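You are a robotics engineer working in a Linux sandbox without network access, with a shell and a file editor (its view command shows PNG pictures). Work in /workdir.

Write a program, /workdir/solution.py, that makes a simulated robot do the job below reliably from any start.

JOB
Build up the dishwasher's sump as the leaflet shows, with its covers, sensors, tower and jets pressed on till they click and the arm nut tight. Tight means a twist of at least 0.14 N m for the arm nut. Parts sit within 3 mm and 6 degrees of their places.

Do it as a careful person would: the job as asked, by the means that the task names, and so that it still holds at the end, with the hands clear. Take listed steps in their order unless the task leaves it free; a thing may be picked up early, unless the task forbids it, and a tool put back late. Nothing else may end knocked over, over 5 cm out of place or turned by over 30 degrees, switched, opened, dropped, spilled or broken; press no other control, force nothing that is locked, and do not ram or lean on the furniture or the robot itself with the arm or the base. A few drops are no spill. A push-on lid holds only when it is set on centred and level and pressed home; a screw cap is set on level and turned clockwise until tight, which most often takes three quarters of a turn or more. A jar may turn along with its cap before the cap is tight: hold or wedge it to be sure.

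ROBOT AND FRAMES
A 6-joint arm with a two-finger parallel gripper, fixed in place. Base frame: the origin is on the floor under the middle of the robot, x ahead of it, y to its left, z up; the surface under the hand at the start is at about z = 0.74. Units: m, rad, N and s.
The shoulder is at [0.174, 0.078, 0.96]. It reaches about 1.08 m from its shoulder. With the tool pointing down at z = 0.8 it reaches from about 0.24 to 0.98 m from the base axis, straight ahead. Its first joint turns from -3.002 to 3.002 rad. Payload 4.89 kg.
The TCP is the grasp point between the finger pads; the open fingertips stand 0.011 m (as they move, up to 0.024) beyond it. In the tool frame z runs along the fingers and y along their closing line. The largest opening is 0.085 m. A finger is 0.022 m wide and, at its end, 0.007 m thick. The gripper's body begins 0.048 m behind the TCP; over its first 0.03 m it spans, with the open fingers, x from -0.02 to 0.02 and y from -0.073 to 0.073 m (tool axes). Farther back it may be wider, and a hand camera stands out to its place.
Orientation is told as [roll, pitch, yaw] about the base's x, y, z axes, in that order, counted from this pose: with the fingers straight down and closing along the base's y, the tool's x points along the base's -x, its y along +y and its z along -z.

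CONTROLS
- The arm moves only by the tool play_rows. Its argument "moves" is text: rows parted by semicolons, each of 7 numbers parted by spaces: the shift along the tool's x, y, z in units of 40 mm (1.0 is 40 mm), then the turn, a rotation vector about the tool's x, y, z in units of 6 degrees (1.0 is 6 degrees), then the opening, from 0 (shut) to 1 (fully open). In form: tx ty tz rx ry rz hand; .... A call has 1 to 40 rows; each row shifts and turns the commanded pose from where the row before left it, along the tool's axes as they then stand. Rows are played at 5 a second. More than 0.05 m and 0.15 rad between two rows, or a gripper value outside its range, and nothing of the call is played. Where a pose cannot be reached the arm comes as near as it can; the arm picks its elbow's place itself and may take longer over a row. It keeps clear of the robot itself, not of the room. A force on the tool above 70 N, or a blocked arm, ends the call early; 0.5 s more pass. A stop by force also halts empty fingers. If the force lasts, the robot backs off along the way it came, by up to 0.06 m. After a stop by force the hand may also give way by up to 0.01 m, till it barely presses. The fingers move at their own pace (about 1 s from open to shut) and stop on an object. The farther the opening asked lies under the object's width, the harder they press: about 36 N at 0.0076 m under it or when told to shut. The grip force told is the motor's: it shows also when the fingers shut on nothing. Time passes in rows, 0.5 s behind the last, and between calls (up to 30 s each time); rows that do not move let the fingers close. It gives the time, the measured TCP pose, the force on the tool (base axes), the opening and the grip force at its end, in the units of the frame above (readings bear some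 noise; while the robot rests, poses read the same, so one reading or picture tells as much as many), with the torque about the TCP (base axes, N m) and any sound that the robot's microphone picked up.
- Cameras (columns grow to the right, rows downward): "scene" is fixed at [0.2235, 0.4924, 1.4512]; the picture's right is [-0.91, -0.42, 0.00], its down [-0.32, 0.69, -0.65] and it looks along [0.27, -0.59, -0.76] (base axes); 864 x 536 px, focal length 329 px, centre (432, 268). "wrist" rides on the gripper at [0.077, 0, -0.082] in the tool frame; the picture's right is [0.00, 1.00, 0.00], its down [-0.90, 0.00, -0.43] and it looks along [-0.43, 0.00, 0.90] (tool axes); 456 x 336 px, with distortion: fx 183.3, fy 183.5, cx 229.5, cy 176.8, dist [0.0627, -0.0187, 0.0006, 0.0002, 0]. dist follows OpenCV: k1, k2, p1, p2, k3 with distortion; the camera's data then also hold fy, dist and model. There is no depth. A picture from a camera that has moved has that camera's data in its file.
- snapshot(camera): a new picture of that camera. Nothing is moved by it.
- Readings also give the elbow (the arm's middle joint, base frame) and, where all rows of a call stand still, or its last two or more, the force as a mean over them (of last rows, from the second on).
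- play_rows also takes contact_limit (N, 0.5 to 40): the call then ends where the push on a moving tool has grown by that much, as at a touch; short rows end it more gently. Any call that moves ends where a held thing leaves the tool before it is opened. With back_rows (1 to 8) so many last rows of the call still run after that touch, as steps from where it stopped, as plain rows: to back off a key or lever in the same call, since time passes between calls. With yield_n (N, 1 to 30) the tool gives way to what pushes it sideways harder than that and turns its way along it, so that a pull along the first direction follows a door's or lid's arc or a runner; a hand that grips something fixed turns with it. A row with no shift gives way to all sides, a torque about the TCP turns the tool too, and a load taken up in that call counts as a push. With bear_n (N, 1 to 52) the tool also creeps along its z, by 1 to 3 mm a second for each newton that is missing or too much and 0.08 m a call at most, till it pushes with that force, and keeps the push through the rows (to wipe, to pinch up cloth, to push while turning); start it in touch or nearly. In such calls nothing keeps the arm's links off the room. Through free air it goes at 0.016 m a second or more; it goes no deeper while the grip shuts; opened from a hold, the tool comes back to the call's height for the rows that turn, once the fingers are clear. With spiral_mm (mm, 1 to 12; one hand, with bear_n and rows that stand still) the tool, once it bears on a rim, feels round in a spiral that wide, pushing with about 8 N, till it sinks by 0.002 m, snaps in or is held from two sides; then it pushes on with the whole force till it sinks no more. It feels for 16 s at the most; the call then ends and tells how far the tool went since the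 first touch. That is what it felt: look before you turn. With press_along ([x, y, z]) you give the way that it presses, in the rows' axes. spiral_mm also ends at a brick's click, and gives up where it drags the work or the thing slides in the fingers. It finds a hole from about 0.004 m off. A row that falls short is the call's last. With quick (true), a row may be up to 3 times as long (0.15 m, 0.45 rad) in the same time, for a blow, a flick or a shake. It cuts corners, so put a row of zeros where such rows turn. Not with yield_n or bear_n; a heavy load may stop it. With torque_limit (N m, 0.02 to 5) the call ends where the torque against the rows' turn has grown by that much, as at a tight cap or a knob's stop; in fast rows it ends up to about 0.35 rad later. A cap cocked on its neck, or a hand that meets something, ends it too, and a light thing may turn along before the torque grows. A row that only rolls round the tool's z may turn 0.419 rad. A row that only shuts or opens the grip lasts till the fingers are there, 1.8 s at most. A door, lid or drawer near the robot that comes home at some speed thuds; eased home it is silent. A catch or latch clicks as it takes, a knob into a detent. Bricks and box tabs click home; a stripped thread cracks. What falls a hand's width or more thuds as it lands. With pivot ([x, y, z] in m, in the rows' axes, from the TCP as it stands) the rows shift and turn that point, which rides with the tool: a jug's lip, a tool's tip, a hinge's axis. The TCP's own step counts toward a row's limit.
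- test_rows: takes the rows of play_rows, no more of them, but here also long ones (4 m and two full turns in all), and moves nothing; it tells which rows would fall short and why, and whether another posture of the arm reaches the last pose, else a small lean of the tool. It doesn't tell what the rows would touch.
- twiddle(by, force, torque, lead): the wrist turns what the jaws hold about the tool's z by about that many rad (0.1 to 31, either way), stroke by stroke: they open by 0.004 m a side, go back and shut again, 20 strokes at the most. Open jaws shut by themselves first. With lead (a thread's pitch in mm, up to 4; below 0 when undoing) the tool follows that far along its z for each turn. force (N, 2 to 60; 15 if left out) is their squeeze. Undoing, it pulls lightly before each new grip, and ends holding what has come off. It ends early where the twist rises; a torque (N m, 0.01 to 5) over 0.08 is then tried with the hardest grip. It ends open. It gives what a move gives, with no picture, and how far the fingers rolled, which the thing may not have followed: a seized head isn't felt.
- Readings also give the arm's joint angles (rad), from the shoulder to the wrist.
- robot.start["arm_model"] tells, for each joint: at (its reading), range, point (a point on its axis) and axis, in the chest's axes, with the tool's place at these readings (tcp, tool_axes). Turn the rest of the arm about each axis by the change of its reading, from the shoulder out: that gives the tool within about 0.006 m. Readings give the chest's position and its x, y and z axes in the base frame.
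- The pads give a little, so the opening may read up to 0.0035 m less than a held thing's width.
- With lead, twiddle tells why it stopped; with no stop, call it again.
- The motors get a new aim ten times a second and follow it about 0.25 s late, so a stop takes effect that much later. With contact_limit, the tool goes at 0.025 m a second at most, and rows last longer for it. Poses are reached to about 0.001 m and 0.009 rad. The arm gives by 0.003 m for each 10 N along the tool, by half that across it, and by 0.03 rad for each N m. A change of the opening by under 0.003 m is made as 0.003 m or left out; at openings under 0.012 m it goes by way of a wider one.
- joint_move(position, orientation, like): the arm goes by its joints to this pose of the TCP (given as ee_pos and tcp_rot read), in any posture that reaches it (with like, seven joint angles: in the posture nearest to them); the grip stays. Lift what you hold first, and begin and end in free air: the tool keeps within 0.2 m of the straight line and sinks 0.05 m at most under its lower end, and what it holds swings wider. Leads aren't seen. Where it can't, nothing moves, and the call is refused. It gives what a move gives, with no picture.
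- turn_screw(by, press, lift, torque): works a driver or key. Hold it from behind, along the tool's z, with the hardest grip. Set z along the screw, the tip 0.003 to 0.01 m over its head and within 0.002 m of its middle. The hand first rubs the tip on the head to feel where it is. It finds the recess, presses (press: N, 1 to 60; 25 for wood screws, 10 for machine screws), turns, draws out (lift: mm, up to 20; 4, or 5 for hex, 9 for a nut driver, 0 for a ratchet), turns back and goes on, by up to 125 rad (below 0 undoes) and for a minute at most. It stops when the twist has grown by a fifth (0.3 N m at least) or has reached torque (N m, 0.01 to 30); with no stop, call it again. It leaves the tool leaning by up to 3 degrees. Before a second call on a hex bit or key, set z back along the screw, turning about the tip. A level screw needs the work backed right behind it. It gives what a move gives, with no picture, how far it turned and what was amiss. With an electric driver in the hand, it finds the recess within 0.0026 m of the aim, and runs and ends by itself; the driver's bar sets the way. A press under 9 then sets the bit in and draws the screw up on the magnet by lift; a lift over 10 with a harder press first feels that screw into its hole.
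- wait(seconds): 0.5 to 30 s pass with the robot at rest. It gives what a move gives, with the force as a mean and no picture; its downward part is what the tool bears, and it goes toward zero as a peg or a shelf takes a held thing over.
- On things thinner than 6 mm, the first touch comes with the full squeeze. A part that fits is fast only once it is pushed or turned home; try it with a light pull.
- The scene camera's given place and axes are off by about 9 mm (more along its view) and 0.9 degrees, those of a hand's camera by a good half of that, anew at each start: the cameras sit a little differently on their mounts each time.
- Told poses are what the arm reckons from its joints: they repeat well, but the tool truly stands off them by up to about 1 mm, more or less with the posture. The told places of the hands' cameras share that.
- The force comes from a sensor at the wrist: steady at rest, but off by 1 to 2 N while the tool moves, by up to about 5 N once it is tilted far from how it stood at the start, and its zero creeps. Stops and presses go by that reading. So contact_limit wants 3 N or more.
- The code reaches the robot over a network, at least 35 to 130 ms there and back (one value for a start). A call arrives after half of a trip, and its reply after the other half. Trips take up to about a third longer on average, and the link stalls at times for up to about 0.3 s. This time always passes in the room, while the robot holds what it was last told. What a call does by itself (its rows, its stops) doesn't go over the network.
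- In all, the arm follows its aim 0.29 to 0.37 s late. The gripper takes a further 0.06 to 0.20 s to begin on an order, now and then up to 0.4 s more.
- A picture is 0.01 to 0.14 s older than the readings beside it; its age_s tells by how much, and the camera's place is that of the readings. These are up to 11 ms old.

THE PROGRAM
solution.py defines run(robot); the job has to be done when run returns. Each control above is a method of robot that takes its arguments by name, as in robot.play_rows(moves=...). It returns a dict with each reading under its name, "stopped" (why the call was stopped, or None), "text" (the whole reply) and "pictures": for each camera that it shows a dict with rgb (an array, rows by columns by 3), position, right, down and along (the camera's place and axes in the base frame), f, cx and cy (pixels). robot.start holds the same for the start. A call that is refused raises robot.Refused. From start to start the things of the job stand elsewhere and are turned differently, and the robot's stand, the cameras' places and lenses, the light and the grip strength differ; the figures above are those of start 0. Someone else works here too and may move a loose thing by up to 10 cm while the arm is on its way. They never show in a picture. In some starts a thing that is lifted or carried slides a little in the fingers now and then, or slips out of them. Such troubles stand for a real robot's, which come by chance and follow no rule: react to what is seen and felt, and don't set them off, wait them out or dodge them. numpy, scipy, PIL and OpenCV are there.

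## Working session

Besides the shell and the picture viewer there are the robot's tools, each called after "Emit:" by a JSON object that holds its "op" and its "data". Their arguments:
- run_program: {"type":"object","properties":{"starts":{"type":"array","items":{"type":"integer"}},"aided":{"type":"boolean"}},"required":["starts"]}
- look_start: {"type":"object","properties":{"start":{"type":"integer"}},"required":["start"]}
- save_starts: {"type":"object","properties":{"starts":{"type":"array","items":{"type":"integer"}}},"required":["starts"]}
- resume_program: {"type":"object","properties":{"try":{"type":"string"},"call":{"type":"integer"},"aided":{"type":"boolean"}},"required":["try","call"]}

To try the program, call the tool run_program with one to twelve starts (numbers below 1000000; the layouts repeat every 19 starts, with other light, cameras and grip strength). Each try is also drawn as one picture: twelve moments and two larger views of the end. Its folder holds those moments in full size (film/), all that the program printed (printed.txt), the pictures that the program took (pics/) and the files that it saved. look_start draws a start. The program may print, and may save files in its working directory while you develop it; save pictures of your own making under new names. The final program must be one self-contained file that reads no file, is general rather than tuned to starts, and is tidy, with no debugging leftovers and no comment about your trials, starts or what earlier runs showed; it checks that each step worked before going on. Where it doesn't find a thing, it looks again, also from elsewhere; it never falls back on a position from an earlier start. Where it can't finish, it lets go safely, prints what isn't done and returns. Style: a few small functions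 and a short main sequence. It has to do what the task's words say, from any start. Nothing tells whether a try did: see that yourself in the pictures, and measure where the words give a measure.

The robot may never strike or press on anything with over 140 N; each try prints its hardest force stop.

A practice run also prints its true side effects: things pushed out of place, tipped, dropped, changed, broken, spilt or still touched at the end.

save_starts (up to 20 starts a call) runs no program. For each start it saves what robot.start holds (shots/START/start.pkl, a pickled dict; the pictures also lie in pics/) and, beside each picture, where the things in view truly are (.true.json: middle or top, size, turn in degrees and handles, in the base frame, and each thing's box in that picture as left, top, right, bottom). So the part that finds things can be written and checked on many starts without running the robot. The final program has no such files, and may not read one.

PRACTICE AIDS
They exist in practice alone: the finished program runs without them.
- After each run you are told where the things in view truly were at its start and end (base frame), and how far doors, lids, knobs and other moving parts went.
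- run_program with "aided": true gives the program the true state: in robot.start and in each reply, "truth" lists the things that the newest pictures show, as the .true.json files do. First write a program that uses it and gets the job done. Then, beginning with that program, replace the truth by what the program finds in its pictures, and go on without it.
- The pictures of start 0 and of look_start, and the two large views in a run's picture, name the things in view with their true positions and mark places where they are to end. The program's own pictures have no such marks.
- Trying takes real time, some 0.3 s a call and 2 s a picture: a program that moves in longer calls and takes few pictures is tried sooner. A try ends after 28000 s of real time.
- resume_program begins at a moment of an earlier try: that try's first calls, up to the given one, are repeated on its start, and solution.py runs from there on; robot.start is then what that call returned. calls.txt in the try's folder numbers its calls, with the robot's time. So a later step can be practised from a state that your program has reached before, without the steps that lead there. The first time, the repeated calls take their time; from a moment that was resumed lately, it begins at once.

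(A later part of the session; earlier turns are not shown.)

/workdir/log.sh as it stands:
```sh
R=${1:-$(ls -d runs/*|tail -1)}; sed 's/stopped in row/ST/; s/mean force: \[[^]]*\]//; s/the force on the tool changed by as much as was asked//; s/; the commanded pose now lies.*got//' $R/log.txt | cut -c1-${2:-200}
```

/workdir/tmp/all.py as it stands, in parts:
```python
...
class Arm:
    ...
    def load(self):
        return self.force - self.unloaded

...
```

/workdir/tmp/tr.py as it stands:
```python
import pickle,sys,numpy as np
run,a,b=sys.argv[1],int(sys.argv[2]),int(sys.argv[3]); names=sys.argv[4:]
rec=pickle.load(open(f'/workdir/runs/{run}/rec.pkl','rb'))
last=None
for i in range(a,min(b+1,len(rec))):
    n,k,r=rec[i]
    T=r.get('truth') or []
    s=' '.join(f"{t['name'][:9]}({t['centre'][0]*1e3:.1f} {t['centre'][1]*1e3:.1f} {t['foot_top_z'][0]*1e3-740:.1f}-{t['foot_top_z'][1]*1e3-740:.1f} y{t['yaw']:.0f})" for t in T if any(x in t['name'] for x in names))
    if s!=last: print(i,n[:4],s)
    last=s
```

```bash
cd /workdir; for s in 4 5 9; do echo == $s; ./log.sh runs/014_start$s 150 | awk '/hold arm nut/{f=1} f' | awk '{print} /heard: pop/{n++} n{c++} c>8{exit}' | tail -22; done
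```

```text
== 4
  hold arm nut 0.53 0.65 [-2.1 -0.   2.1] 2.0 0.0
  sump 0.44 [ 0.6 -0.1] 0.02
   #279 t492 w2181 play n2  p(628.7 384.1 152.2) y177 l-0 F[0.2, 0.6, 0.1] T0.020 g30.0/38 stops so far: 1, the hardest at 70 N
   #280 t493 w2193 play n3 {'contact_limit': 5} p(628.9 384.2 146.6) y177 l-0 F[0.3, 0.3, 1.1] T0.010 g30.0/38 stops so far: 1, the hardest at 70 N | 
  lowered arm nut (0, 0) 5 -0.2
   #281 t497 w2250 play n13 {'bear_n': 4, 'torque_limit': 0.15} p(629.2 384.2 145.1) y-122 l0 F[0.3, 1.3, 4.7] T0.040 g30.0/37 heard: pop | stops so f
   #282 t499 w2271 play n3  p(629.3 384.3 145.0) y-122 l0 F[-2.7, 2.4, 13.2] T0.020 g30.0/37 stops so far: 1, the hardest at 70 N
   #283 t500 w2297 play n3  p(629.2 384.3 144.9) y-122 l0 F[-2.7, -0.9, 23.1] T0.030 g30.0/38 stops so far: 1, the hardest at 70 N
   #284 t502 w2322 play n3  p(629.3 384.6 141.5) y-122 l1 F[-3.4, 1.2, 26.3] T0.050 g29.6/38 stops so far: 1, the hardest at 70 N
   #285 t503 w2346 play n3  p(629.3 384.6 137.3) y-122 l1 F[-1.0, 1.4, 28.2] T0.030 g29.3/38 stops so far: 1, the hardest at 70 N
   #286 t504 w2370 play n3  p(629.0 385.0 133.7) y-122 l1 F[-3.2, 0.7, 31.8] T0.020 g29.3/38 heard: snap | stops so far: 1, the hardest at 70 N
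   #287 t506 w2399 play n3  p(628.9 385.0 133.8) y-122 l1 F[0.5, 2.6, 8.3] T0.040 g29.3/38 stops so far: 1, the hardest at 70 N
   #288 t507 w2419 play n1  p(628.9 385.0 133.8) y-122 l1 F[0.0, 0.4, 0.4] T0.010 g39.9/0 stops so far: 1, the hardest at 70 N
   #289 t511 w2463 play n13  p(627.5 384.0 131.6) y178 l-0 F[0.1, 0.3, 5.6] T-0.040 g40.3/1 stops so far: 1, the hardest at 70 N
== 5
  hold arm nut 0.49 0.64 [-0.8  0.   1.4] 3.4 -0.0
  sump 0.42 [0. 0.] 0.22
   #255 t434 w1924 play n2  p(669.2 273.8 152.8) y169 l-0 F[0.3, 0.0, 0.1] T-0.010 g29.7/43 
   #256 t435 w1938 play n3 {'contact_limit': 5} p(668.7 273.5 147.4) y169 l0 F[-0.8, 0.0, 0.2] T-0.020 g29.7/43 ST 3: ; the commanded pose now lies on
  lowered arm nut (0, 0) 5 -0.0
   #257 t439 w1994 play n13 {'bear_n': 4, 'torque_limit': 0.15} p(669.1 274.3 145.6) y-130 l0 F[0.5, 2.0, 3.9] T0.010 g29.7/43 heard: pop
   #258 t440 w2011 play n3  p(669.1 274.4 145.6) y-130 l0 F[-2.8, 0.0, 12.9] T-0.010 g29.7/43 
   #259 t442 w2032 play n3  p(669.1 274.4 145.5) y-130 l0 F[-4.8, -0.6, 23.6] T-0.020 g29.7/42 
   #260 t443 w2054 play n3  p(669.4 274.6 142.9) y-130 l1 F[-5.0, 1.1, 28.1] T-0.020 g29.7/43 
   #261 t444 w2074 play n3  p(669.3 274.7 138.4) y-130 l1 F[-0.8, 1.1, 28.9] T-0.020 g29.7/43 
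   #262 t445 w2094 play n3  p(669.6 274.9 134.4) y-130 l1 F[-1.0, 1.1, 31.5] T-0.010 g29.7/44 
   #263 t447 w2123 play n3  p(669.7 274.8 133.7) y-130 l1 F[-3.0, 0.5, 41.2] T0.000 g29.7/43 
   #264 t448 w2153 play n3  p(669.7 274.8 133.6) y-130 l1 F[-1.8, -1.7, 43.2] T0.010 g29.7/43 
   #265 t449 w2184 play n3  p(668.7 274.5 133.5) y-130 l0 F[4.2, 0.0, 9.8] T-0.020 g29.7/43 
== 9
  hold arm nut 0.57 0.69 [-2.   0.   2.4] 2.3 -0.0
  sump 0.46 [0.6 0.4] 0.08
   #265 t493 w2182 play n2  p(745.0 180.3 152.4) y151 l-0 F[0.1, 1.1, 0.6] T0.010 g29.7/50 
   #266 t494 w2195 play n3 {'contact_limit': 5} p(745.1 180.7 146.6) y151 l-0 F[1.2, 0.7, 0.7] T0.020 g29.7/50 ST 3: ; the commanded pose now lies on 
  lowered arm nut (0, 0) 5 0.0
   #267 t498 w2247 play n13 {'bear_n': 4, 'torque_limit': 0.15} p(745.3 180.3 145.2) y-148 l-0 F[-0.8, -0.7, 3.7] T0.000 g29.7/50 
   #268 t499 w2257 play n1  p(745.2 181.1 144.1) y-148 l-0 F[-0.5, -0.2, 0.6] T0.000 g40.3/0 
   #269 t502 w2266 play n13  p(745.1 180.7 144.4) y151 l-0 F[0.0, 1.1, 1.0] T0.020 g40.3/0 
   #270 t504 w2281 play n1  p(745.0 180.6 144.3) y151 l-0 F[-0.4, 0.3, 1.1] T0.050 g29.0/50 
   #271 t507 w2338 play n13 {'torque_limit': 0.15} p(744.5 180.9 143.2) y-148 l-0 F[0.1, 0.1, 0.6] T0.010 g29.0/50 heard: pop
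   #272 t509 w2358 play n3  p(744.9 180.5 143.0) y-148 l-0 F[-1.2, -0.5, 10.5] T-0.010 g29.0/50 
   #273 t510 w2379 play n3  p(744.8 180.5 142.9) y-148 l0 F[-4.6, -0.5, 21.0] T0.010 g29.0/50 
   #274 t511 w2399 play n3  p(744.7 180.5 142.7) y-148 l1 F[-4.5, -0.2, 30.0] T0.020 g29.0/50 
   #275 t513 w2419 play n3  p(745.3 180.8 139.3) y-148 l1 F[-1.3, 2.6, 32.9] T0.010 g29.0/50 
   #276 t514 w2437 play n3  p(745.3 180.9 134.0) y-148 l1 F[-2.9, 0.0, 33.4] T0.000 g29.0/50 
   #277 t515 w2461 play n3  p(745.6 180.9 133.4) y-148 l1 F[-4.9, 2.3, 42.1] T0.000 g29.0/50 
   #278 t517 w2489 play n3  p(745.6 180.9 133.4) y-148 l1 F[-2.4, 2.7, 43.7] T-0.020 g29.0/50 
   #279 t518 w2517 play n3  p(745.3 180.8 133.4) y-148 l1 F[4.1, 0.6, 11.7] T-0.010 g29.0/49 
```

```bash
cd /workdir; grep -l twiddle runs/*/calls.txt; grep -h -A1 twid runs/00*/log.txt runs/01[0-3]*/log.txt 2>/dev/null | cut -c1-260 | head -20; grep -h twiddle runs/*/printed.txt | cut -c1-300 | head; python tmp/tr.py 014_start2 246 300 nut tower "spray arm" | head -30; python tmp/tr.py 014_start5 254 290 nut tower "spray arm" | head
```

```text
runs/010_start0/calls.txt
246 play short spr(656.0 187.0 94.0-116.0 y85)
251 play short spr(656.0 186.0 94.0-116.0 y85)
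252 play short spr(656.0 186.0 94.0-116.0 y9)
257 play short spr(656.0 186.0 92.0-117.0 y9)
258 play short spr(655.0 186.0 92.0-117.0 y9)
259 play short spr(655.0 186.0 94.0-116.0 y9)
260 play short spr(655.0 187.0 91.0-119.0 y-79)
261 play short spr(655.0 186.0 94.0-116.0 y-79)
262 play short spr(655.0 187.0 93.0-116.0 y-145)
263 play short spr(655.0 187.0 93.0-116.0 y-150)
264 play short spr(655.0 187.0 94.0-116.0 y-156)
265 play short spr(655.0 187.0 94.0-116.0 y-162)
266 play short spr(655.0 187.0 93.0-116.0 y-168)
267 play short spr(655.0 187.0 93.0-116.0 y-175)
268 play short spr(655.0 187.0 93.0-116.0 y180)
269 play short spr(655.0 187.0 93.0-116.0 y173)
270 play short spr(655.0 187.0 93.0-116.0 y167)
271 play short spr(655.0 188.0 93.0-116.0 y162)
272 play short spr(655.0 187.0 93.0-117.0 y161)
274 play short spr(655.0 187.0 92.0-117.0 y161)
276 play short spr(655.0 187.0 93.0-117.0 y161)
277 play short spr(655.0 187.0 94.0-116.0 y162)
278 play short spr(655.0 186.0 94.0-116.0 y-101)
279 play short spr(656.0 188.0 94.0-116.0 y-100)
280 play short spr(656.0 187.0 94.0-116.0 y-146)
281 play short spr(656.0 187.0 94.0-116.0 y-151)
284 play short spr(656.0 187.0 93.0-116.0 y-151)
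287 play short spr(656.0 187.0 94.0-116.0 y-151)
288 play short spr(655.0 188.0 89.0-121.0 y-114)
289 play short spr(656.0 188.0 94.0-116.0 y-113)
254 snap short spr(668.0 274.0 94.0-116.0 y-85)
257 play short spr(669.0 275.0 94.0-116.0 y-87)
263 play short spr(669.0 275.0 93.0-116.0 y-87)
265 play short spr(668.0 275.0 93.0-116.0 y-87)
266 play short spr(668.0 275.0 94.0-116.0 y-88)
267 play short spr(667.0 275.0 94.0-116.0 y-173)
268 play short spr(667.0 273.0 94.0-116.0 y-174)
269 play short spr(667.0 274.0 93.0-116.0 y142)
270 play short spr(667.0 274.0 94.0-116.0 y136)
271 play short spr(667.0 274.0 94.0-116.0 y130)
```

```bash
cd /workdir; for s in 1 6 11; do echo == $s; ./log.sh runs/014_start$s 150 | awk '/hold arm nut/{f=1} f' | awk '{print} /heard: pop/{n++} n{c++} c>3{exit}' | grep -v 'n1  p\|n13  p' | cut -c1-140; done
```

```text
== 1
  hold arm nut 0.56 0.72 [-1.6 -0.   1.8] 3.0 -0.0
  sump 0.43 [-0.   0.5] -0.22
   #280 t512 w2194 play n2  p(742.3 284.5 152.4) y155 l0 F[0.8, -0.3, 1.0] T0.020 g30.0/42 
   #281 t514 w2208 play n3 {'contact_limit': 5} p(742.0 283.9 147.1) y155 l0 F[0.9, -0.2, 1.1] T-0.020 g30.0/42 ST 3: ; the commanded pose n
  lowered arm nut (0, 0) 5 -0.1
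   #282 t517 w2259 play n13 {'bear_n': 4, 'torque_limit': 0.15} p(741.8 284.6 145.3) y-144 l0 F[1.2, -0.5, 3.4] T0.030 g30.0/41 
   #286 t527 w2337 play n13 {'torque_limit': 0.15} p(741.7 284.2 142.7) y-144 l0 F[1.1, -0.5, 0.8] T0.040 g30.0/42 
   #290 t536 w2415 play n13 {'torque_limit': 0.15} p(741.7 284.6 141.6) y-144 l0 F[1.2, -1.2, 0.5] T0.030 g30.0/42 
   #294 t546 w2487 play n13 {'torque_limit': 0.15} p(741.9 284.3 139.9) y-144 l0 F[0.7, -0.5, 1.1] T0.040 g30.0/42 
   #298 t556 w2557 play n13 {'torque_limit': 0.15} p(742.0 284.5 138.9) y-144 l-0 F[-1.2, -4.0, 1.1] T0.030 g30.0/42 
   #302 t566 w2630 play n13 {'torque_limit': 0.15} p(742.0 284.3 137.2) y-144 l-0 F[-1.4, -3.0, 0.8] T0.020 g30.0/41 
   #306 t574 w2690 play n13 {'torque_limit': 0.15} p(742.2 284.2 136.7) y2 l0 F[2.6, -0.9, 0.5] T-0.210 g29.5/42 ST 8: the torque grew by th
   #307 t575 w2705 play n2  p(742.2 284.2 136.7) y-3 l0 F[1.1, -0.6, 0.5] T0.150 g29.5/42 
   #308 t576 w2720 play n2  p(742.3 284.2 136.7) y-9 l0 F[1.3, -0.4, 0.9] T0.150 g29.5/42 
   #309 t577 w2735 play n2  p(742.2 284.2 136.7) y-15 l0 F[0.9, -0.5, 0.3] T0.170 g29.5/42 
   #310 t578 w2749 play n2  p(742.2 284.1 136.7) y-21 l0 F[0.8, -0.7, 1.0] T0.190 g29.3/42 
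   #311 t580 w2765 play n2  p(742.2 284.1 136.7) y-27 l0 F[0.9, -0.8, 0.7] T0.220 g29.5/42 
   #312 t581 w2779 play n2  p(741.9 284.0 136.6) y-33 l0 F[0.6, -0.7, 0.6] T0.220 g29.5/42 
   #313 t582 w2790 play n2  p(741.9 284.0 136.6) y-39 l0 F[0.8, -0.4, 0.4] T0.240 g29.5/42 
   #315 t585 w2800 play n3  p(741.5 284.1 160.8) y-39 l0 F[0.9, -0.7, 0.1] T-0.030 g36.5/0 
   #316 t589 w2808 play n17  p(679.2 73.2 51.8) y0 l0 F[1.4, -0.7, 1.1] T0.000 g45.5/0 
   #317 snapshot
  close first end jet 0.64 [674.8  73.6   4. ] -0.0 0 shift [0. 0. 0.]
  grip first end jet [678.3  73.6  31.1   0.    0. ] 28 True [756. 163. 135.   5.   0.] [ 3.5  0.  27.1]
   #319 t592 w2816 play n6 {'contact_limit': 6} p(679.3 73.0 31.3) y0 l0 F[1.0, -0.5, 1.3] T0.000 g28.5/0 
   #321 t597 w2832 play n10  p(757.0 163.3 155.0) y5 l-0 F[0.6, -0.5, 0.3] T-0.020 g14.7/42 
   #322 snapshot
  hold first end jet 0.38 0.52 [-6.1  0.   8.2] 5.6 0.0
  sump 0.46 [-0.7 -0.2] -0.04
  stud -15.74 [-32.8   1.9]
   #323 t599 w2839 play n4  p(723.5 164.6 155.4) y5 l0 F[1.3, -0.5, 0.7] T-0.010 g14.7/42 
   #324 snapshot
  hold first end jet 0.31 0.48 [-5.2 -0.   6.4] 5.8 0.0
  sump 0.44 [0.5 0.4] 0.07
  stud -15.83 [ 0.5 -0.1]
   #325 t600 w2845 play n2  p(724.1 165.6 148.5) y5 l0 F[1.3, 0.2, 0.8] T0.010 g14.7/42 
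   #326 t602 w2859 play n5 {'contact_limit': 5} p(724.7 164.7 135.3) y5 l0 F[0.9, -1.1, 5.4] T0.010 g14.7/42 
  lowered first end jet (0, 0) 5 -0.3
   #327 t603 w2875 play n3  p(725.1 162.5 130.8) y5 l0 F[-0.1, -7.9, 7.0] T0.020 g14.7/42 heard: pop
   #328 t604 w2889 play n3  p(724.7 159.9 126.6) y5 l0 F[-1.1, -11.4, 9.2] T0.030 g14.7/42 
   #329 t606 w2903 play n3  p(724.5 157.8 122.3) y5 l0 F[-1.5, -15.1, 11.2] T0.070 g14.7/42 
   #330 t607 w2915 play n3  p(724.2 156.1 118.7) y5 l0 F[-1.8, -14.5, 13.4] T0.070 g14.7/42 
== 6
  hold arm nut 0.52 0.59 [-1.5 -0.   1.6] 1.9 0.0
  sump 0.53 [ 0.3 -0.3] 0.04
   #255 t479 w2070 play n2  p(669.2 278.4 152.4) y162 l-0 F[-0.4, -0.2, 0.0] T0.010 g29.1/52 
   #256 t480 w2083 play n3 {'contact_limit': 5} p(668.9 278.4 147.0) y162 l-0 F[0.4, 0.6, 0.1] T0.060 g29.1/52 ST 3: ; the commanded pose no
  lowered arm nut (0, 0) 5 -0.1
   #257 t484 w2138 play n13 {'bear_n': 4, 'torque_limit': 0.15} p(668.7 278.7 145.6) y-137 l0 F[1.9, 4.0, 2.4] T0.020 g29.1/52 
   #261 t494 w2228 play n13 {'torque_limit': 0.15} p(668.7 278.7 143.1) y-137 l0 F[0.3, 0.7, -0.5] T0.040 g29.6/52 
   #265 t504 w2311 play n13 {'torque_limit': 0.15} p(668.7 278.4 141.8) y-137 l-0 F[-0.1, 0.3, -0.2] T0.030 g29.6/52 
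   #269 t514 w2394 play n13 {'torque_limit': 0.15} p(668.4 278.7 140.6) y-137 l-0 F[-0.2, -0.6, -0.4] T0.030 g29.1/52 
   #273 t524 w2464 play n13 {'torque_limit': 0.15} p(668.4 278.5 139.3) y-137 l-0 F[-0.8, 0.4, 0.0] T0.030 g29.6/52 
   #277 t534 w2531 play n13 {'torque_limit': 0.15} p(668.6 278.7 137.8) y-137 l-0 F[-0.3, 0.2, 1.1] T0.030 g29.6/51 
   #281 t542 w2587 play n13 {'torque_limit': 0.15} p(668.4 278.8 137.0) y2 l-0 F[0.2, 0.4, 0.5] T-0.070 g29.1/52 ST 9: the torque grew by th
   #282 t543 w2604 play n2  p(668.4 278.8 137.1) y0 l-0 F[-0.8, -0.2, 0.0] T0.120 g29.1/52 
   #284 t547 w2619 play n7  p(668.6 279.0 137.3) y161 l0 F[-0.3, 0.2, -0.5] T0.000 g40.4/0 
   #286 t549 w2645 play n13 {'torque_limit': 0.15} p(668.5 278.8 137.4) y153 l0 F[-0.4, -0.1, 0.4] T-0.120 g29.6/51 ST 2: the torque grew by
   #287 t550 w2661 play n2  p(668.5 278.8 137.4) y150 l0 F[0.3, 0.5, 0.1] T0.150 g29.6/52 
   #288 t552 w2676 play n2  p(668.5 278.8 137.3) y144 l-0 F[-0.3, -0.7, 0.2] T0.170 g29.6/52 
   #289 t553 w2689 play n2  p(668.6 278.8 137.3) y138 l-0 F[-0.5, 0.1, -0.4] T0.180 g29.6/52 
   #290 t554 w2703 play n2  p(668.6 278.8 137.3) y132 l-0 F[0.2, -0.4, 0.0] T0.200 g29.6/52 
   #291 t555 w2715 play n2  p(668.5 278.8 137.3) y126 l-0 F[0.3, 0.5, -0.5] T0.180 g29.6/51 
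   #292 t556 w2727 play n2  p(668.5 278.9 137.3) y120 l-0 F[-0.5, -0.1, -0.2] T0.200 g29.6/52 
   #293 t558 w2739 play n2  p(668.5 279.0 137.2) y114 l-0 F[-0.3, 0.2, 0.4] T0.240 g29.6/52 
   #295 t560 w2749 play n3  p(668.1 278.7 160.9) y117 l-0 F[-0.1, -0.3, -0.7] T-0.010 g37.2/0 
   #296 t565 w2762 play n19  p(651.6 -16.1 51.5) y107 l0 F[0.1, 0.0, 0.4] T0.000 g45.2/0 
   #297 snapshot
  close first end jet 0.69 [639.5 -15.2   4. ] -0.0 0 shift [-0.7 -0.2  0. ]
   #298 t567 w2768 play n7  p(647.7 -15.9 51.9) y107 l0 F[-0.4, 0.3, 0.0] T0.030 g45.2/0 
  grip first end jet [639.5 -15.2  31.1 105.    0. ] 28 True [788. 304. 135. 102.   0.] [ 0.   0.  27.1]
   #300 t571 w2776 play n6 {'contact_limit': 6} p(645.4 -15.6 31.0) y106 l0 F[0.2, 0.0, 0.4] T0.010 g28.4/0 
   #302 t576 w2796 play n16  p(788.1 303.8 155.1) y103 l0 F[0.5, -1.1, 0.2] T0.010 g14.4/52 
   #303 snapshot
  hold first end jet 0.39 0.43 [-2.4  0.   3.3] 1.4 -0.0
  sump 0.39 [-0.3  0. ] -0.05
  stud -13.38 [  2.6 -28.3]
   #304 t578 w2802 play n2  p(791.4 274.3 154.7) y103 l0 F[0.0, 0.6, 0.2] T0.000 g14.4/51 
   #305 snapshot
  hold first end jet 0.37 0.43 [-2.3  0.   3.3] 1.7 -0.0
  sump 0.43 [ 0.3 -0.2] 0.07
  stud -13.45 [ 0.1 -0.2]
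   #306 t579 w2809 play n2  p(792.0 273.8 147.5) y102 l-0 F[0.1, 0.3, 1.0] T0.000 g14.4/51 
   #307 t581 w2818 play n5 {'contact_limit': 5} p(791.6 273.2 132.5) y102 l-0 F[0.4, 0.0, 0.3] T0.030 g14.4/51 
  lowered first end jet (0, 0) 5 -2.8
   #308 t583 w2832 play n3  p(791.8 273.2 130.0) y102 l-0 F[0.2, -0.6, 5.7] T0.030 g14.4/52 
   #309 t584 w2845 play n3  p(794.2 273.3 125.6) y102 l-0 F[6.7, 0.4, 6.2] T0.010 g14.4/52 heard: pop
   #310 t585 w2860 play n3  p(796.1 272.8 121.9) y102 l0 F[10.4, -0.4, 8.4] T0.000 g14.4/52 
   #311 t587 w2875 play n3  p(797.9 272.2 118.4) y102 l0 F[12.3, -1.1, 11.1] T0.010 g14.4/52 
   #312 t588 w2889 play n3  p(798.9 272.4 116.0) y102 l0 F[11.2, -1.4, 15.9] T0.050 g14.4/52 
== 11
  hold arm nut 0.52 0.68 [-1.6  0.   2.5] 3.8 -0.0
  sump 0.48 [0.5 0.4] 0.06
   #279 t476 w2072 play n2  p(673.7 334.7 151.5) y172 l0 F[0.0, -0.6, 0.4] T0.010 g29.7/42 
   #280 t478 w2086 play n3 {'contact_limit': 5} p(674.0 335.4 146.3) y172 l0 F[-0.1, -0.7, 0.9] T0.000 g29.7/43 ST 3: ; the commanded pose n
  lowered arm nut (0, 0) 5 0.0
   #281 t482 w2138 play n13 {'bear_n': 4, 'torque_limit': 0.15} p(674.3 335.1 144.8) y-127 l0 F[-0.3, -0.6, 2.9] T0.030 g29.7/43 
   #285 t491 w2209 play n13 {'torque_limit': 0.15} p(674.5 335.4 142.0) y-127 l-0 F[0.0, -0.8, 0.0] T0.040 g29.7/43 
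   #289 t500 w2287 play n13 {'torque_limit': 0.15} p(674.6 335.4 141.4) y-127 l-0 F[0.3, -0.4, 0.6] T0.040 g29.7/42 
   #293 t509 w2358 play n13 {'torque_limit': 0.15} p(674.8 335.5 140.1) y-127 l-0 F[0.5, -0.2, 0.5] T0.020 g29.7/42 
   #297 t518 w2435 play n13 {'torque_limit': 0.15} p(674.8 335.6 138.9) y-127 l-0 F[-1.1, 1.3, 0.5] T0.040 g29.1/43 
   #301 t528 w2510 play n13 {'torque_limit': 0.15} p(674.6 335.4 137.1) y-127 l-0 F[0.1, -0.4, 0.1] T0.040 g29.7/43 
   #305 t536 w2564 play n13 {'torque_limit': 0.15} p(674.4 335.5 136.6) y18 l0 F[0.1, -0.8, 0.7] T-0.070 g30.0/43 ST 9: the torque grew by t
   #306 t537 w2576 play n2  p(674.3 335.5 136.6) y14 l0 F[0.2, -1.3, 0.5] T0.160 g30.0/43 
   #307 t538 w2588 play n2  p(674.3 335.5 136.6) y8 l0 F[-0.1, -0.4, 0.1] T0.170 g30.0/42 
   #308 t539 w2600 play n2  p(674.3 335.5 136.6) y1 l-0 F[0.0, -0.8, 0.2] T0.180 g30.0/43 
   #309 t540 w2611 play n2  p(674.4 335.6 136.6) y-4 l-0 F[0.1, -0.5, 0.1] T0.180 g30.0/43 
   #310 t541 w2624 play n2  p(674.3 335.6 136.5) y-10 l-0 F[0.5, -0.5, 0.0] T0.220 g30.0/43 
   #311 t542 w2636 play n2  p(674.3 335.6 136.5) y-16 l-0 F[0.3, -0.4, 0.2] T0.250 g30.0/42 
   #313 t545 w2648 play n4  p(674.4 335.7 161.6) y-16 l-0 F[0.1, -0.8, -0.1] T-0.020 g36.7/0 
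   #315 snapshot
  close first end jet 0.64 [624.1 145.8   4. ] -0.0 0 shift [0.  0.1 0. ]
  grip first end jet [624.1 145.8  36.6   0.    0. ] 28 True [658. 214. 141.   7.   0.] [ 0.   0.  32.6]
   #317 t554 w2684 play n12 {'contact_limit': 6} p(625.7 144.8 51.0) y1 l-0 F[-0.7, -4.3, 0.6] T0.020 g27.7/0 ST 11: ; the commanded pose no
   #318 t555 w2701 play n5 {'contact_limit': 8} p(626.1 144.3 48.2) y1 l-1 F[-0.6, -4.3, 2.5] T0.020 g27.7/0 heard: pop | ST 4: ; the comman
first end jet: the fingers met something on the way down
   #320 t558 w2733 play n4  p(627.3 143.3 78.0) y1 l-1 F[0.4, -0.8, -0.4] T0.010 g33.9/0 
```

```bash
cd /workdir; ls runs; for r in 012_start0 013_start0 013_start10 013_start3; do echo == $r; grep -v '^  ' runs/$r/log.txt | cut -c1-150 | tail -4; ./log.sh runs/$r 140 | awk '/grip first end jet/{f=1} f' | head -24; done; grep -n twiddle runs/010_start0/calls.txt | cut -c1-200
```

```text
002_start1
003_start0
004_start0
005_start0
006_start0
007_start0
008_start1
008_start6
008_start7
008_start9
009_start0
010_start0
011_start10
011_start11
011_start12
011_start13
011_start14
011_start16
011_start18
011_start2
011_start3
011_start4
011_start5
011_start8
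012_start0
013_start0
013_start10
013_start3
014_start0
014_start1
014_start10
014_start11
014_start12
014_start2
014_start4
014_start5
014_start6
014_start7
014_start8
014_start9
== 012_start0
over 58.384399323830884 0.2
over 60.905413622406506 0.37
over 63.598315259521385 0.5
[('dishwasher sump', [0.74, 0.795], -87.0), ('short spray arm', [0.834, 0.856], -89.0), ('arm nut', [0.851, 0.866], -133.0)]
== 013_start0
spray arm: the hand has no room to take it
spray arm: the hand has no room to take it
spray arm: the hand has no room to take it
Stopped: the spray arm could not be fitted. Not fitted: spray arm, arm nut, first end jet, second end jet.
== 013_start10
heat probe: it does not go down into its place
heat probe: it does not go down into its place
heat probe: it does not go down into its place
Stopped: the heat probe could not be fitted. Not fitted: heat probe, soil sensor, diverter gear, diverter disc, spray tower, fine filter, flat screen,
== 013_start3
arm nut: it does not come tight
Stopped: a move ended early: stopped in row 9: the force on the tool passed its limit at 88 N (the readings are from after the stop); the commanded po
107:107 214.6 s twiddle
109:109 287.2 s twiddle
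```

View /workdir/start0/pics/000_scene.png

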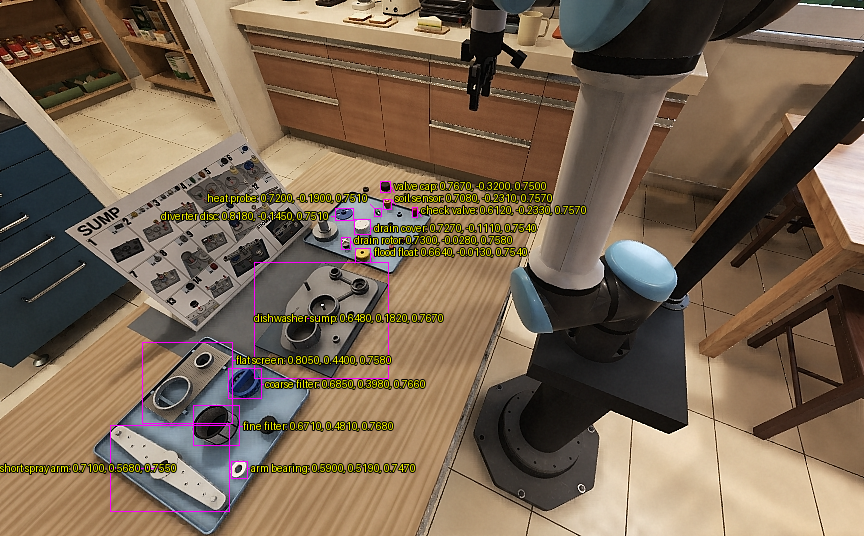

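```bash
cd /workdir; ls -t tmp | head -100 | tr '\n' ' '; ls; ls runs/00[1-5]*; grep -h -i -B2 -A6 "jet" runs/00[3-9]*/printed.txt | cut -c1-170 | head -60
```

```text
tr.py brief.py t1.py all.py seat.py src_v1 a.png v1.py o2 o1 a.py a.jpg plan.py gain.pkl exp.py shapes0.py cuts.pkl fit.py cal.pkl survey.py s9.jpg s7.jpg s6.jpg s1.jpg b.jpg e.py c0.npy mask.npy sumpfit.py leaf.jpg d.py top.jpg l.png c.py all.jpg b.py __pycache__
base.py
build.sh
dv.py
lib.py
log.sh
pics
runs
shots
solution.py
src
start0
tmp
runs/002_start1:
pics

runs/003_start0:
calls.txt
film
film.png
pics
printed.txt
shots.pkl
solution.py

runs/004_start0:
calls.txt
film
film.png
pics
printed.txt
shots.pkl
solution.py

runs/005_start0:
calls.txt
film
film.png
pics
printed.txt
shots.pkl
solution.py
arm nut [([0.646, 0.182, 0.864], 0, -68.0, [0.856, 0.871])]
[([0.646, 0.181, 0.845], 0, -87.0, [0.834, 0.856])] [([0.646, 0.182, 0.816], 0, -87.0, [0.772, 0.86])] [([0.647, 0.182, 0.767], 0, -87.0, [0.74, 0.795])]
end jet grip t195.2 [0.5897, -0.1157, 0.7714] F [-0.5, 0.0, 0.8] gap 0.0147 36.2
over t198.9 [0.6521, 0.0566, 0.8866] F [-0.5, -0.5, 0.2] gap 0.0147 35.8
down t201.2 [0.6534, 0.0573, 0.8654] F [-0.7, -0.4, 2.2] gap 0.0147 35.9 stopped in row 9: the force on the tool changed by as much as was asked; the commanded pose now l
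foot at 98.0
press t202.1 [0.6527, 0.0574, 0.8631] F [-0.8, 0.8, 5.6] gap 0.0147 35.5
foot at 95.7
press t203.0 [0.6531, 0.0575, 0.8613] F [-0.9, 0.2, 10.9] gap 0.0147 36.1
--
press t203.8 [0.6529, 0.0576, 0.8599] F [-1.4, 0.7, 15.0] gap 0.0147 35.6
foot at 92.5
end jet []
touch t210.0 [0.6533, 0.0562, 0.8776] F [-0.6, -0.4, 0.5] gap 0.0 28.8
push t210.9 [0.6532, 0.0562, 0.8736] F [-0.6, -0.1, 0.3] gap 0.0 29.2
push t211.7 [0.6532, 0.0562, 0.8701] F [-0.2, -0.5, 1.1] gap 0.0 28.7
push t212.6 [0.6531, 0.0563, 0.867] F [-1.2, -2.6, 3.7] gap 0.0 28.6
push t213.5 [0.6534, 0.056, 0.865] F [-0.2, -1.2, 6.3] gap 0.0 28.9
end jet []
[([0.646, 0.182, 0.845], 0, -87.0, [0.834, 0.856])]
end jet grip t219.6 [0.6063, -0.0741, 0.7715] F [-1.1, 0.9, 3.0] gap 0.0147 35.7
over t224.0 [0.6394, 0.3048, 0.8868] F [-1.0, -0.4, 0.3] gap 0.0147 35.3
down t226.2 [0.6402, 0.3044, 0.8678] F [-1.1, -0.1, 2.5] gap 0.0147 35.5 stopped in row 8: the force on the tool changed by as much as was asked; the commanded pose now l
foot at 100.3
press t227.0 [0.6394, 0.3048, 0.8669] F [-0.6, 0.8, 7.7] gap 0.0147 35.7
foot at 99.4
press t227.9 [0.64, 0.305, 0.8656] F [-1.2, -0.2, 13.6] gap 0.0147 35.5
--
press t228.7 [0.6401, 0.3051, 0.8653] F [-1.8, 0.2, 20.9] gap 0.0147 35.8
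foot at 97.8
end jet []
touch t234.9 [0.6394, 0.3057, 0.8774] F [-0.6, -0.5, 0.2] gap 0.0 28.4
push t235.8 [0.6402, 0.3054, 0.8764] F [-1.0, -1.2, 6.6] gap 0.0 28.4
push t236.6 [0.6401, 0.3055, 0.8757] F [-1.4, -0.7, 12.9] gap 0.0 25.7
push t237.5 [0.6408, 0.3053, 0.8748] F [-2.0, -1.6, 19.3] gap 0.0 25.7
push t238.4 [0.6412, 0.3053, 0.874] F [-2.9, -0.8, 25.3] gap 0.0 25.8 heard: snap
end jet []
[([0.646, 0.181, 0.845], 0, -88.0, [0.834, 0.856])]
grip t246.5 [0.7362, -0.1997, 0.7697] F [-2.6, 2.6, 2.7] gap 0.014 31.8
axis [-6.54334121e-17  1.40524337e-17  1.00000000e+00]
down t254.4 [0.4889, -0.1499, 0.7734] F [-3.1, -0.4, -0.3] gap 0.014 31.6 stopped in row 4: the force on the tool changed by as much as was asked; the commanded pose now 
[ 0.47009308 -0.14993791  0.74027943]
heat probe [([0.47, -0.151, 0.754], 0, -15.0, [0.74, 0.768])]
--
arm nut [([0.646, 0.182, 0.861], 0, -13.0, [0.853, 0.868])]
[([0.646, 0.181, 0.845], 0, -87.0, [0.834, 0.856])] [([0.646, 0.182, 0.816], 0, -87.0, [0.772, 0.86])] [([0.647, 0.182, 0.767], 0, -87.0, [0.74, 0.795])]
end jet grip t217.8 [0.5902, -0.1145, 0.7714] F [-0.5, -0.8, 0.8] gap 0.0147 35.8
over t221.1 [0.6526, 0.0565, 0.8868] F [-0.4, -0.1, 0.5] gap 0.0147 35.5
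down t223.2 [0.6527, 0.0582, 0.8683] F [0.0, 0.7, 2.0] gap 0.0147 35.8 stopped in row 7: the force on the tool changed by as much as was asked; the commanded pose now lie
foot at 100.9
press t224.1 [0.6527, 0.0583, 0.8671] F [-0.7, 3.4, 6.5] gap 0.0147 35.5
foot at 99.7
press t225.1 [0.6535, 0.0583, 0.8662] F [-1.7, 1.9, 13.3] gap 0.0147 35.6
--
press t229.4 [0.6546, 0.06, 0.8542] F [-2.4, 7.3, 30.3] gap 0.015 35.8
foot at 86.8
end jet [([0.606, -0.074, 0.75], 0, -115.0, [0.744, 0.757]), ([0.651, 0.06, 0.856], 0, -92.0, [0.849, 0.862])]
touch t236.3 [0.6528, 0.0568, 0.8711] F [-0.8, -0.2, 3.0] gap 0.0 28.2
push t237.1 [0.6529, 0.0569, 0.8695] F [-0.3, -1.8, 8.3] gap 0.0 28.6
push t238.0 [0.6534, 0.0567, 0.8682] F [-0.6, -1.3, 14.8] gap 0.0 27.9
```

View /workdir/tmp/leaf.jpg

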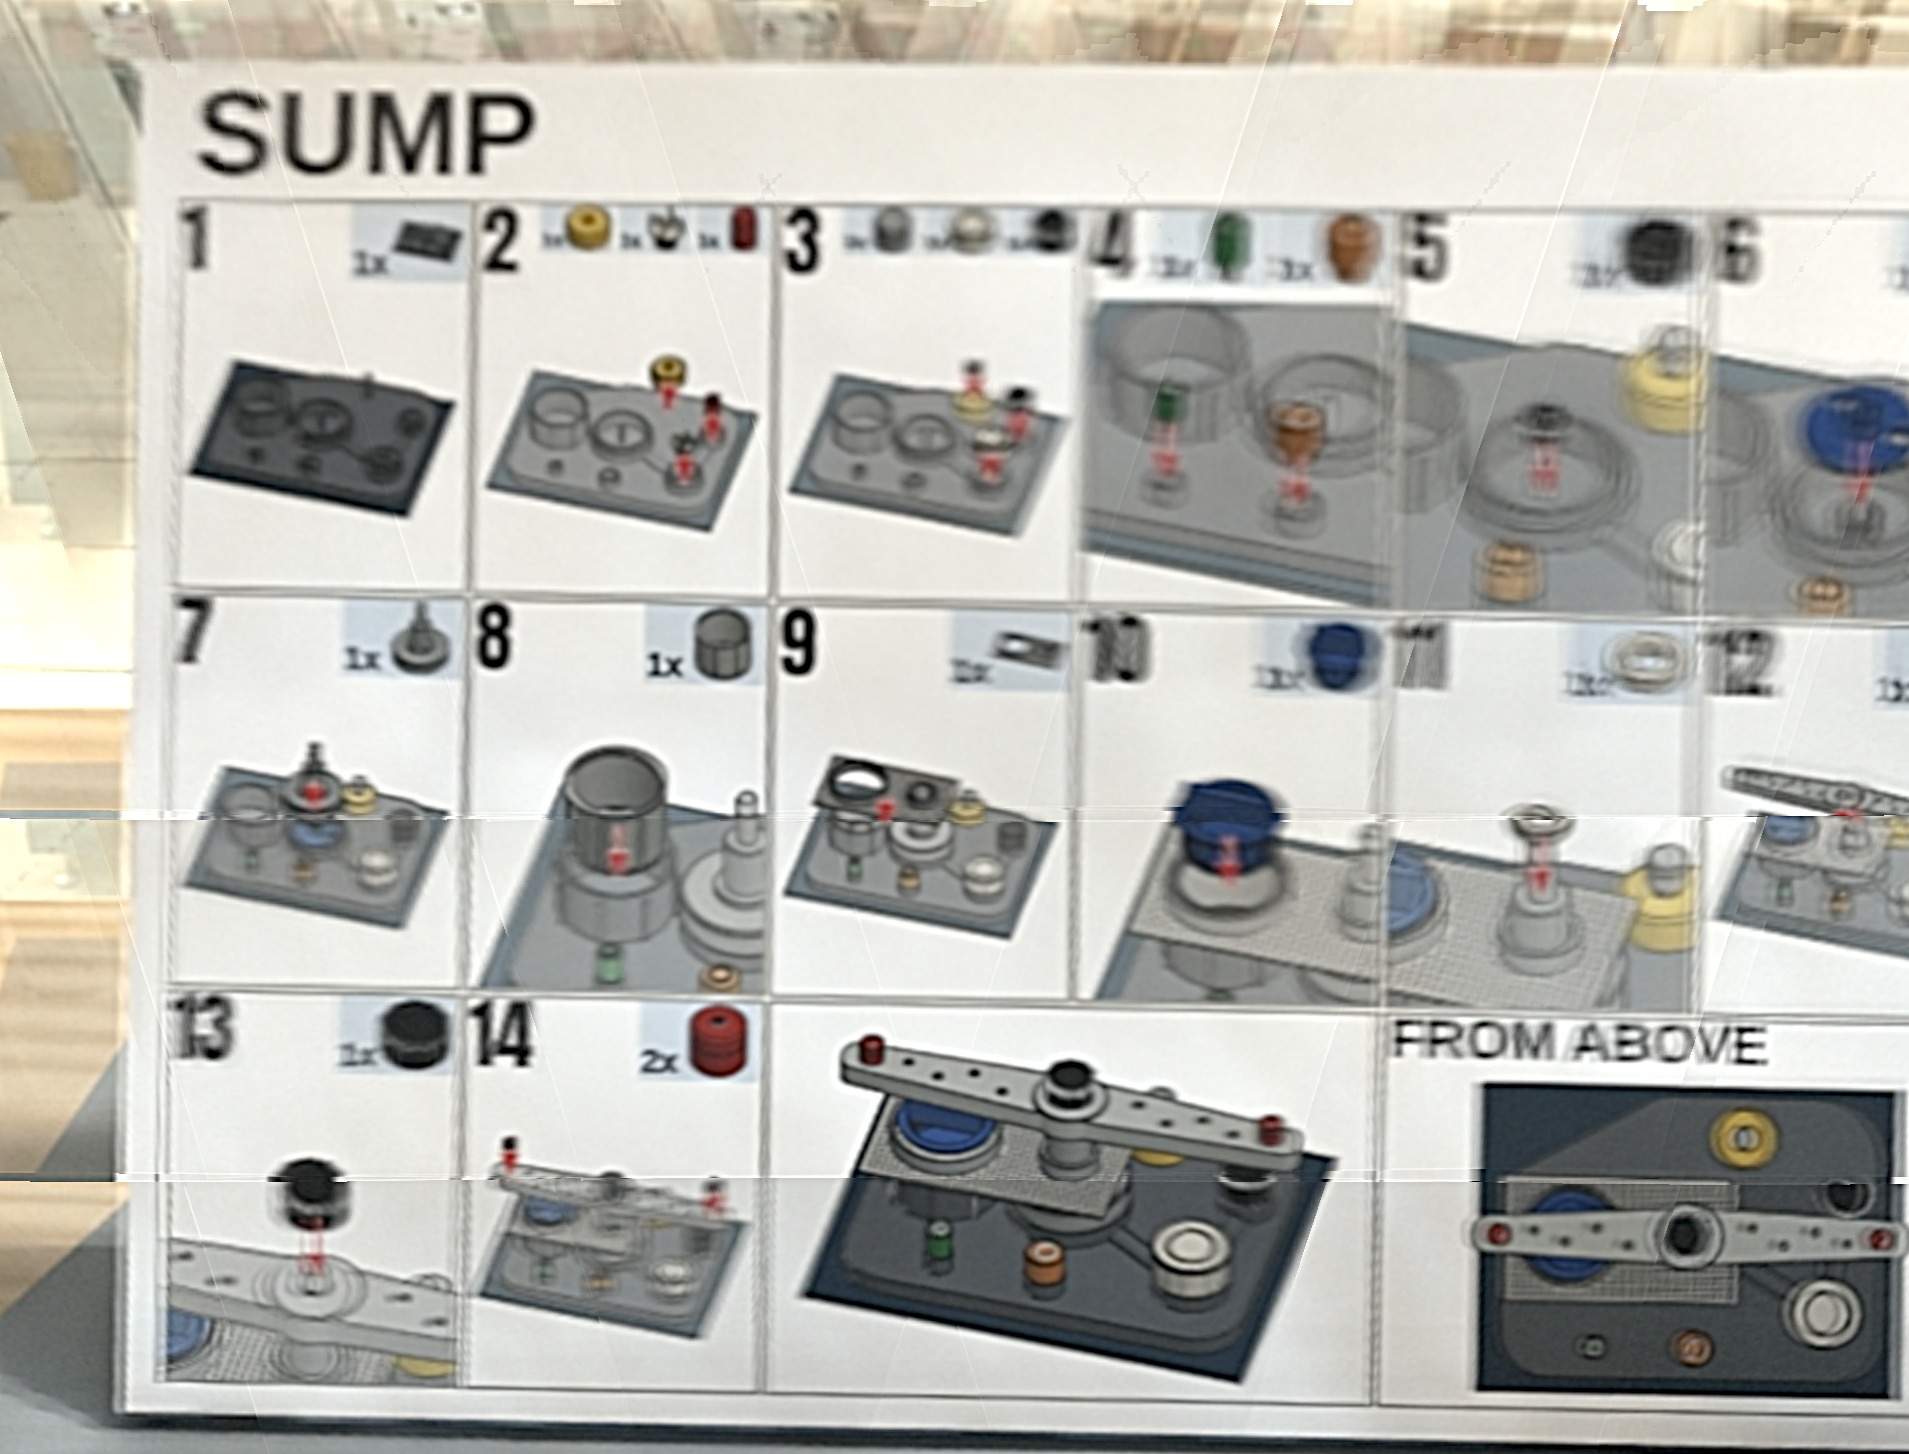

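```bash
cd /workdir; grep -v '^\[\|^foot' runs/010_start0/printed.txt | cut -c1-420 | tail -20; tail -40 runs/010_start0/solution.py | cut -c1-200
```

```text
    if press:
        for k in range(press):
            r=a.play([[0,0,0.1,0,0,0,a.hand]]); show('press',r); print('foot at',round((a.p[2]-off-0.74)*1000,1))
            if 'heard' in r['text']: break
        a.play([[0,0,-0.1*(k+0.5),0,0,0,a.hand]])
        return 'heard' in r['text']
    return True
def leave(a,name,w,up=0.04):
    h=min(1,(w+0.008)/0.085); a.play(a.rows([(a.p,a.R,h),(a.p+[0,0,up],a.R,h)])); a.hand=h; print(name,truth(a.snap(name+' done'),name))
def push(a,name,xy,topz):
    p=np.r_[xy,topz+0.024+0.003]; a.go(p+[0,0,0.01],hand=0); a.go(p)
    show('touch',a.go(p-[0,0,0.015],step=0.003,contact_limit=5))
    for k in range(4):
        r=a.play([[0,0,0.1,0,0,0,0]]); show('push',r)
        if 'heard' in r['text']: break
    a.go(a.p+[0,0,0.05]); print(name,truth(a.snap(name+' pushed'),name))
def run(robot):
    import sys; sys.stdout=open('log.txt','w',buffering=1)
    a = Arm(robot); t0=time.time(); a.hand=h=(0.030-0.012)/0.085
    def T(tag,r): show(tag,r); print('   yaw',np.degrees(r['tcp_rot'][2]).round(),r['wrist_torque'],'wall',round(time.time()-t0))
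    T('s1',a.play([[0,0,0,0,0,3.9,h]]*6,bear_n=4,torque_limit=0.15))
    for i in range(2):
        r=a.take(robot.twiddle(by=31,force=30,torque=0.2,lead=2)); T('tw',r)
        pic=a.snap('tw'); print(truth(pic,'arm nut'),truth(pic,'short spray arm'),truth(pic,'spray tower'))
        if truth(pic,'arm nut')[0][3][0]<0.8535: break
    T('close',a.play([[0,0,0,0,0,0,h]]))
    for i in range(10):
        r=a.play([[0,0,0,0,0,0.5,h]]); T('fine',r)
        if abs(r['wrist_torque'][2])>0.24: break
    leave(a,'arm nut',0.030); pic=a.shots[-1]; print(truth(pic,'short spray arm'),truth(pic,'spray tower'),truth(pic,'dishwasher sump'))
    arm=truth(pic,'short spray arm')[0]; ang=np.radians(arm[2])
    a.go(a.p,yawR(np.degrees(a.r['tcp_rot'][2])/2)); a.go(a.p,yawR(0))
    for xy,sg in (((0.590,-0.115),1),):
        n='end jet'; off=grab(a,n,xy,0.744,0.015,0.003,high=0.91)
        q=np.array(arm[0])+sg*0.124*np.array([np.cos(ang),np.sin(ang),0]); s=Rot.from_euler('z',-SA).apply(q-SO)*1000
        ok=put(a,n,off,s[:2],116,0,0.015,high=0.90); leave(a,n,0.015)
        push(a,n,q[:2],0.861)
        print([(t['name'],t['centre'],t['tilt'],t['yaw']) for t in a.shots[-1]['truth'] if t['name'] in ('end jet','short spray arm','spray tower','dishwasher sump')])
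    print('wall',time.time()-t0)
    a.save()
```

```bash
cd /workdir; python tmp/tr.py 014_start1 279 330 "spray arm" jet | cut -c1-150; echo; python tmp/tr.py 014_start6 254 312 "spray arm" jet| cut -c1-150; echo;  python tmp/tr.py 014_start11 278 318 "spray arm" | cut -c1-150; tail -12 runs/010_start0/log.txt | cut -c1-500; python - <<'E'
import json,glob
for s in range(19):
    try: T=json.load(open(glob.glob(f'/workdir/shots/{s}/pics/*scene*.true.json')[0]))
    except Exception as e: print(s,e); continue
    T=T if isinstance(T,list) else T.get('things',T)
    print(s,[(t['centre'][:2],t['yaw']) for t in T if t['name']=='dishwasher sump'],end='; ')
E
```

```text
279 snap short spr(743.0 284.0 94.0-116.0 y96)
307 play short spr(743.0 284.0 94.0-116.0 y95)
308 play short spr(743.0 284.0 94.0-116.0 y94)
309 play short spr(743.0 284.0 94.0-116.0 y92)
310 play short spr(743.0 284.0 94.0-116.0 y90)
311 play short spr(743.0 284.0 94.0-116.0 y87)
312 play short spr(743.0 284.0 94.0-116.0 y83)
313 play short spr(743.0 284.0 94.0-116.0 y79)
326 play short spr(743.0 284.0 87.0-123.0 y79)
327 play short spr(743.0 282.0 82.0-131.0 y80)
328 play short spr(742.0 279.0 77.0-138.0 y80)
329 play short spr(742.0 276.0 73.0-145.0 y80)
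330 play short spr(741.0 274.0 69.0-151.0 y80)

254 snap short spr(669.0 279.0 94.0-116.0 y12)
281 play short spr(669.0 279.0 94.0-116.0 y11)
288 play short spr(669.0 279.0 94.0-116.0 y10)
289 play short spr(669.0 279.0 94.0-116.0 y8)
290 play short spr(669.0 279.0 94.0-116.0 y7)
291 play short spr(669.0 279.0 94.0-116.0 y5)
292 play short spr(669.0 279.0 94.0-116.0 y2)
293 play short spr(669.0 279.0 94.0-116.0 y-2)
307 play short spr(669.0 279.0 90.0-121.0 y-2)
308 play short spr(669.0 279.0 87.0-123.0 y-2)
309 play short spr(672.0 281.0 81.0-133.0 y-3)
310 play short spr(674.0 281.0 77.0-139.0 y-3)
311 play short spr(676.0 280.0 73.0-144.0 y-3)
312 play short spr(678.0 280.0 70.0-148.0 y-3)

278 snap short spr(674.0 336.0 94.0-116.0 y83)
280 play short spr(675.0 335.0 94.0-116.0 y83)
305 play short spr(675.0 335.0 94.0-116.0 y82)
307 play short spr(675.0 335.0 94.0-116.0 y81)
308 play short spr(675.0 335.0 94.0-116.0 y80)
309 play short spr(675.0 335.0 94.0-116.0 y78)
310 play short spr(675.0 335.0 94.0-116.0 y76)
311 play short spr(675.0 335.0 94.0-116.0 y73)
312 play short spr(675.0 335.0 94.0-116.0 y72)
317 play short spr(675.0 336.0 90.0-121.0 y72)
318 play short spr(675.0 335.0 88.0-125.0 y72)
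over t301.6 [0.6503, 0.0562, 0.8866] F [-0.6, -0.3, 0.2] gap 0.0147 19.9
down t303.3 [0.6505, 0.0563, 0.8778] F [0.0, -0.4, 2.3] gap 0.0147 19.8 stopped in row 5: the force on the tool changed by as much as was asked; the commanded pose now lies on the row's line, as far along as the tool got
foot at 110.6
end jet [([0.606, -0.074, 0.75], 0, -115.0, [0.744, 0.757]), ([0.648, 0.05, 0.855], 90, -14.0, [0.846, 0.864])]
touch t308.8 [0.6507, 0.0576, 0.8807] F [-0.9, 0.4, 1.9] gap 0.0 27.4 stopped in row 5: the force on the tool changed by as much as was asked; the commanded pose now lies on the row's line, as far along as the tool got
push t309.7 [0.6514, 0.0577, 0.8789] F [-1.1, -0.1, 7.9] gap 0.0 27.3
push t310.5 [0.6512, 0.0576, 0.878] F [-0.9, 1.2, 12.9] gap 0.0 27.3
push t311.4 [0.6517, 0.0573, 0.8767] F [-1.6, 1.4, 19.8] gap 0.0 27.5
push t312.4 [0.6527, 0.0574, 0.8759] F [-1.7, 1.6, 27.0] gap 0.0 27.5
end jet [([0.606, -0.074, 0.75], 0, -115.0, [0.744, 0.757]), ([0.65, 0.05, 0.855], 90, -13.0, [0.846, 0.864])]
[('dishwasher sump', [0.647, 0.182, 0.767], 0, -87.0), ('short spray arm', [0.646, 0.182, 0.845], 0, -87.0), ('spray tower', [0.646, 0.182, 0.816], 0, -88.0), ('end jet', [0.606, -0.074, 0.75], 0, -115.0), ('end jet', [0.65, 0.05, 0.855], 90, -13.0)]
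wall 1239.6536693572998
0 [([0.648, 0.182], -87.0)]; 1 [([0.742, 0.284], -85.0)]; 2 [([0.656, 0.188], -95.0)]; 3 [([0.697, 0.241], -86.0)]; 4 [([0.628, 0.384], -93.0)]; 5 [([0.668, 0.274], -86.0)]; 6 [([0.668, 0.279], 12.0)]; 7 [([0.655, 0.197], 168.0)]; 8 [([0.682, 0.179], -94.0)]; 9 [([0.746, 0.18], 91.0)]; 10 [([0.67, 0.33], -90.0)]; 11 [([0.675, 0.335], -98.0)]; 12 [([0.66, 0.327], -87.0)]; 13 [([0.648, 0.277], -90.0)]; 14 [([0.64, 0.229], -99.0)]; 15 [([0.669, 0.29], -89.0)]; 16 [([0.717, 0.336], -90.0)]; 17 [([0.635, 0.285], -86.0)]; 18 [([0.699, 0.335], -83.0)]; 
```

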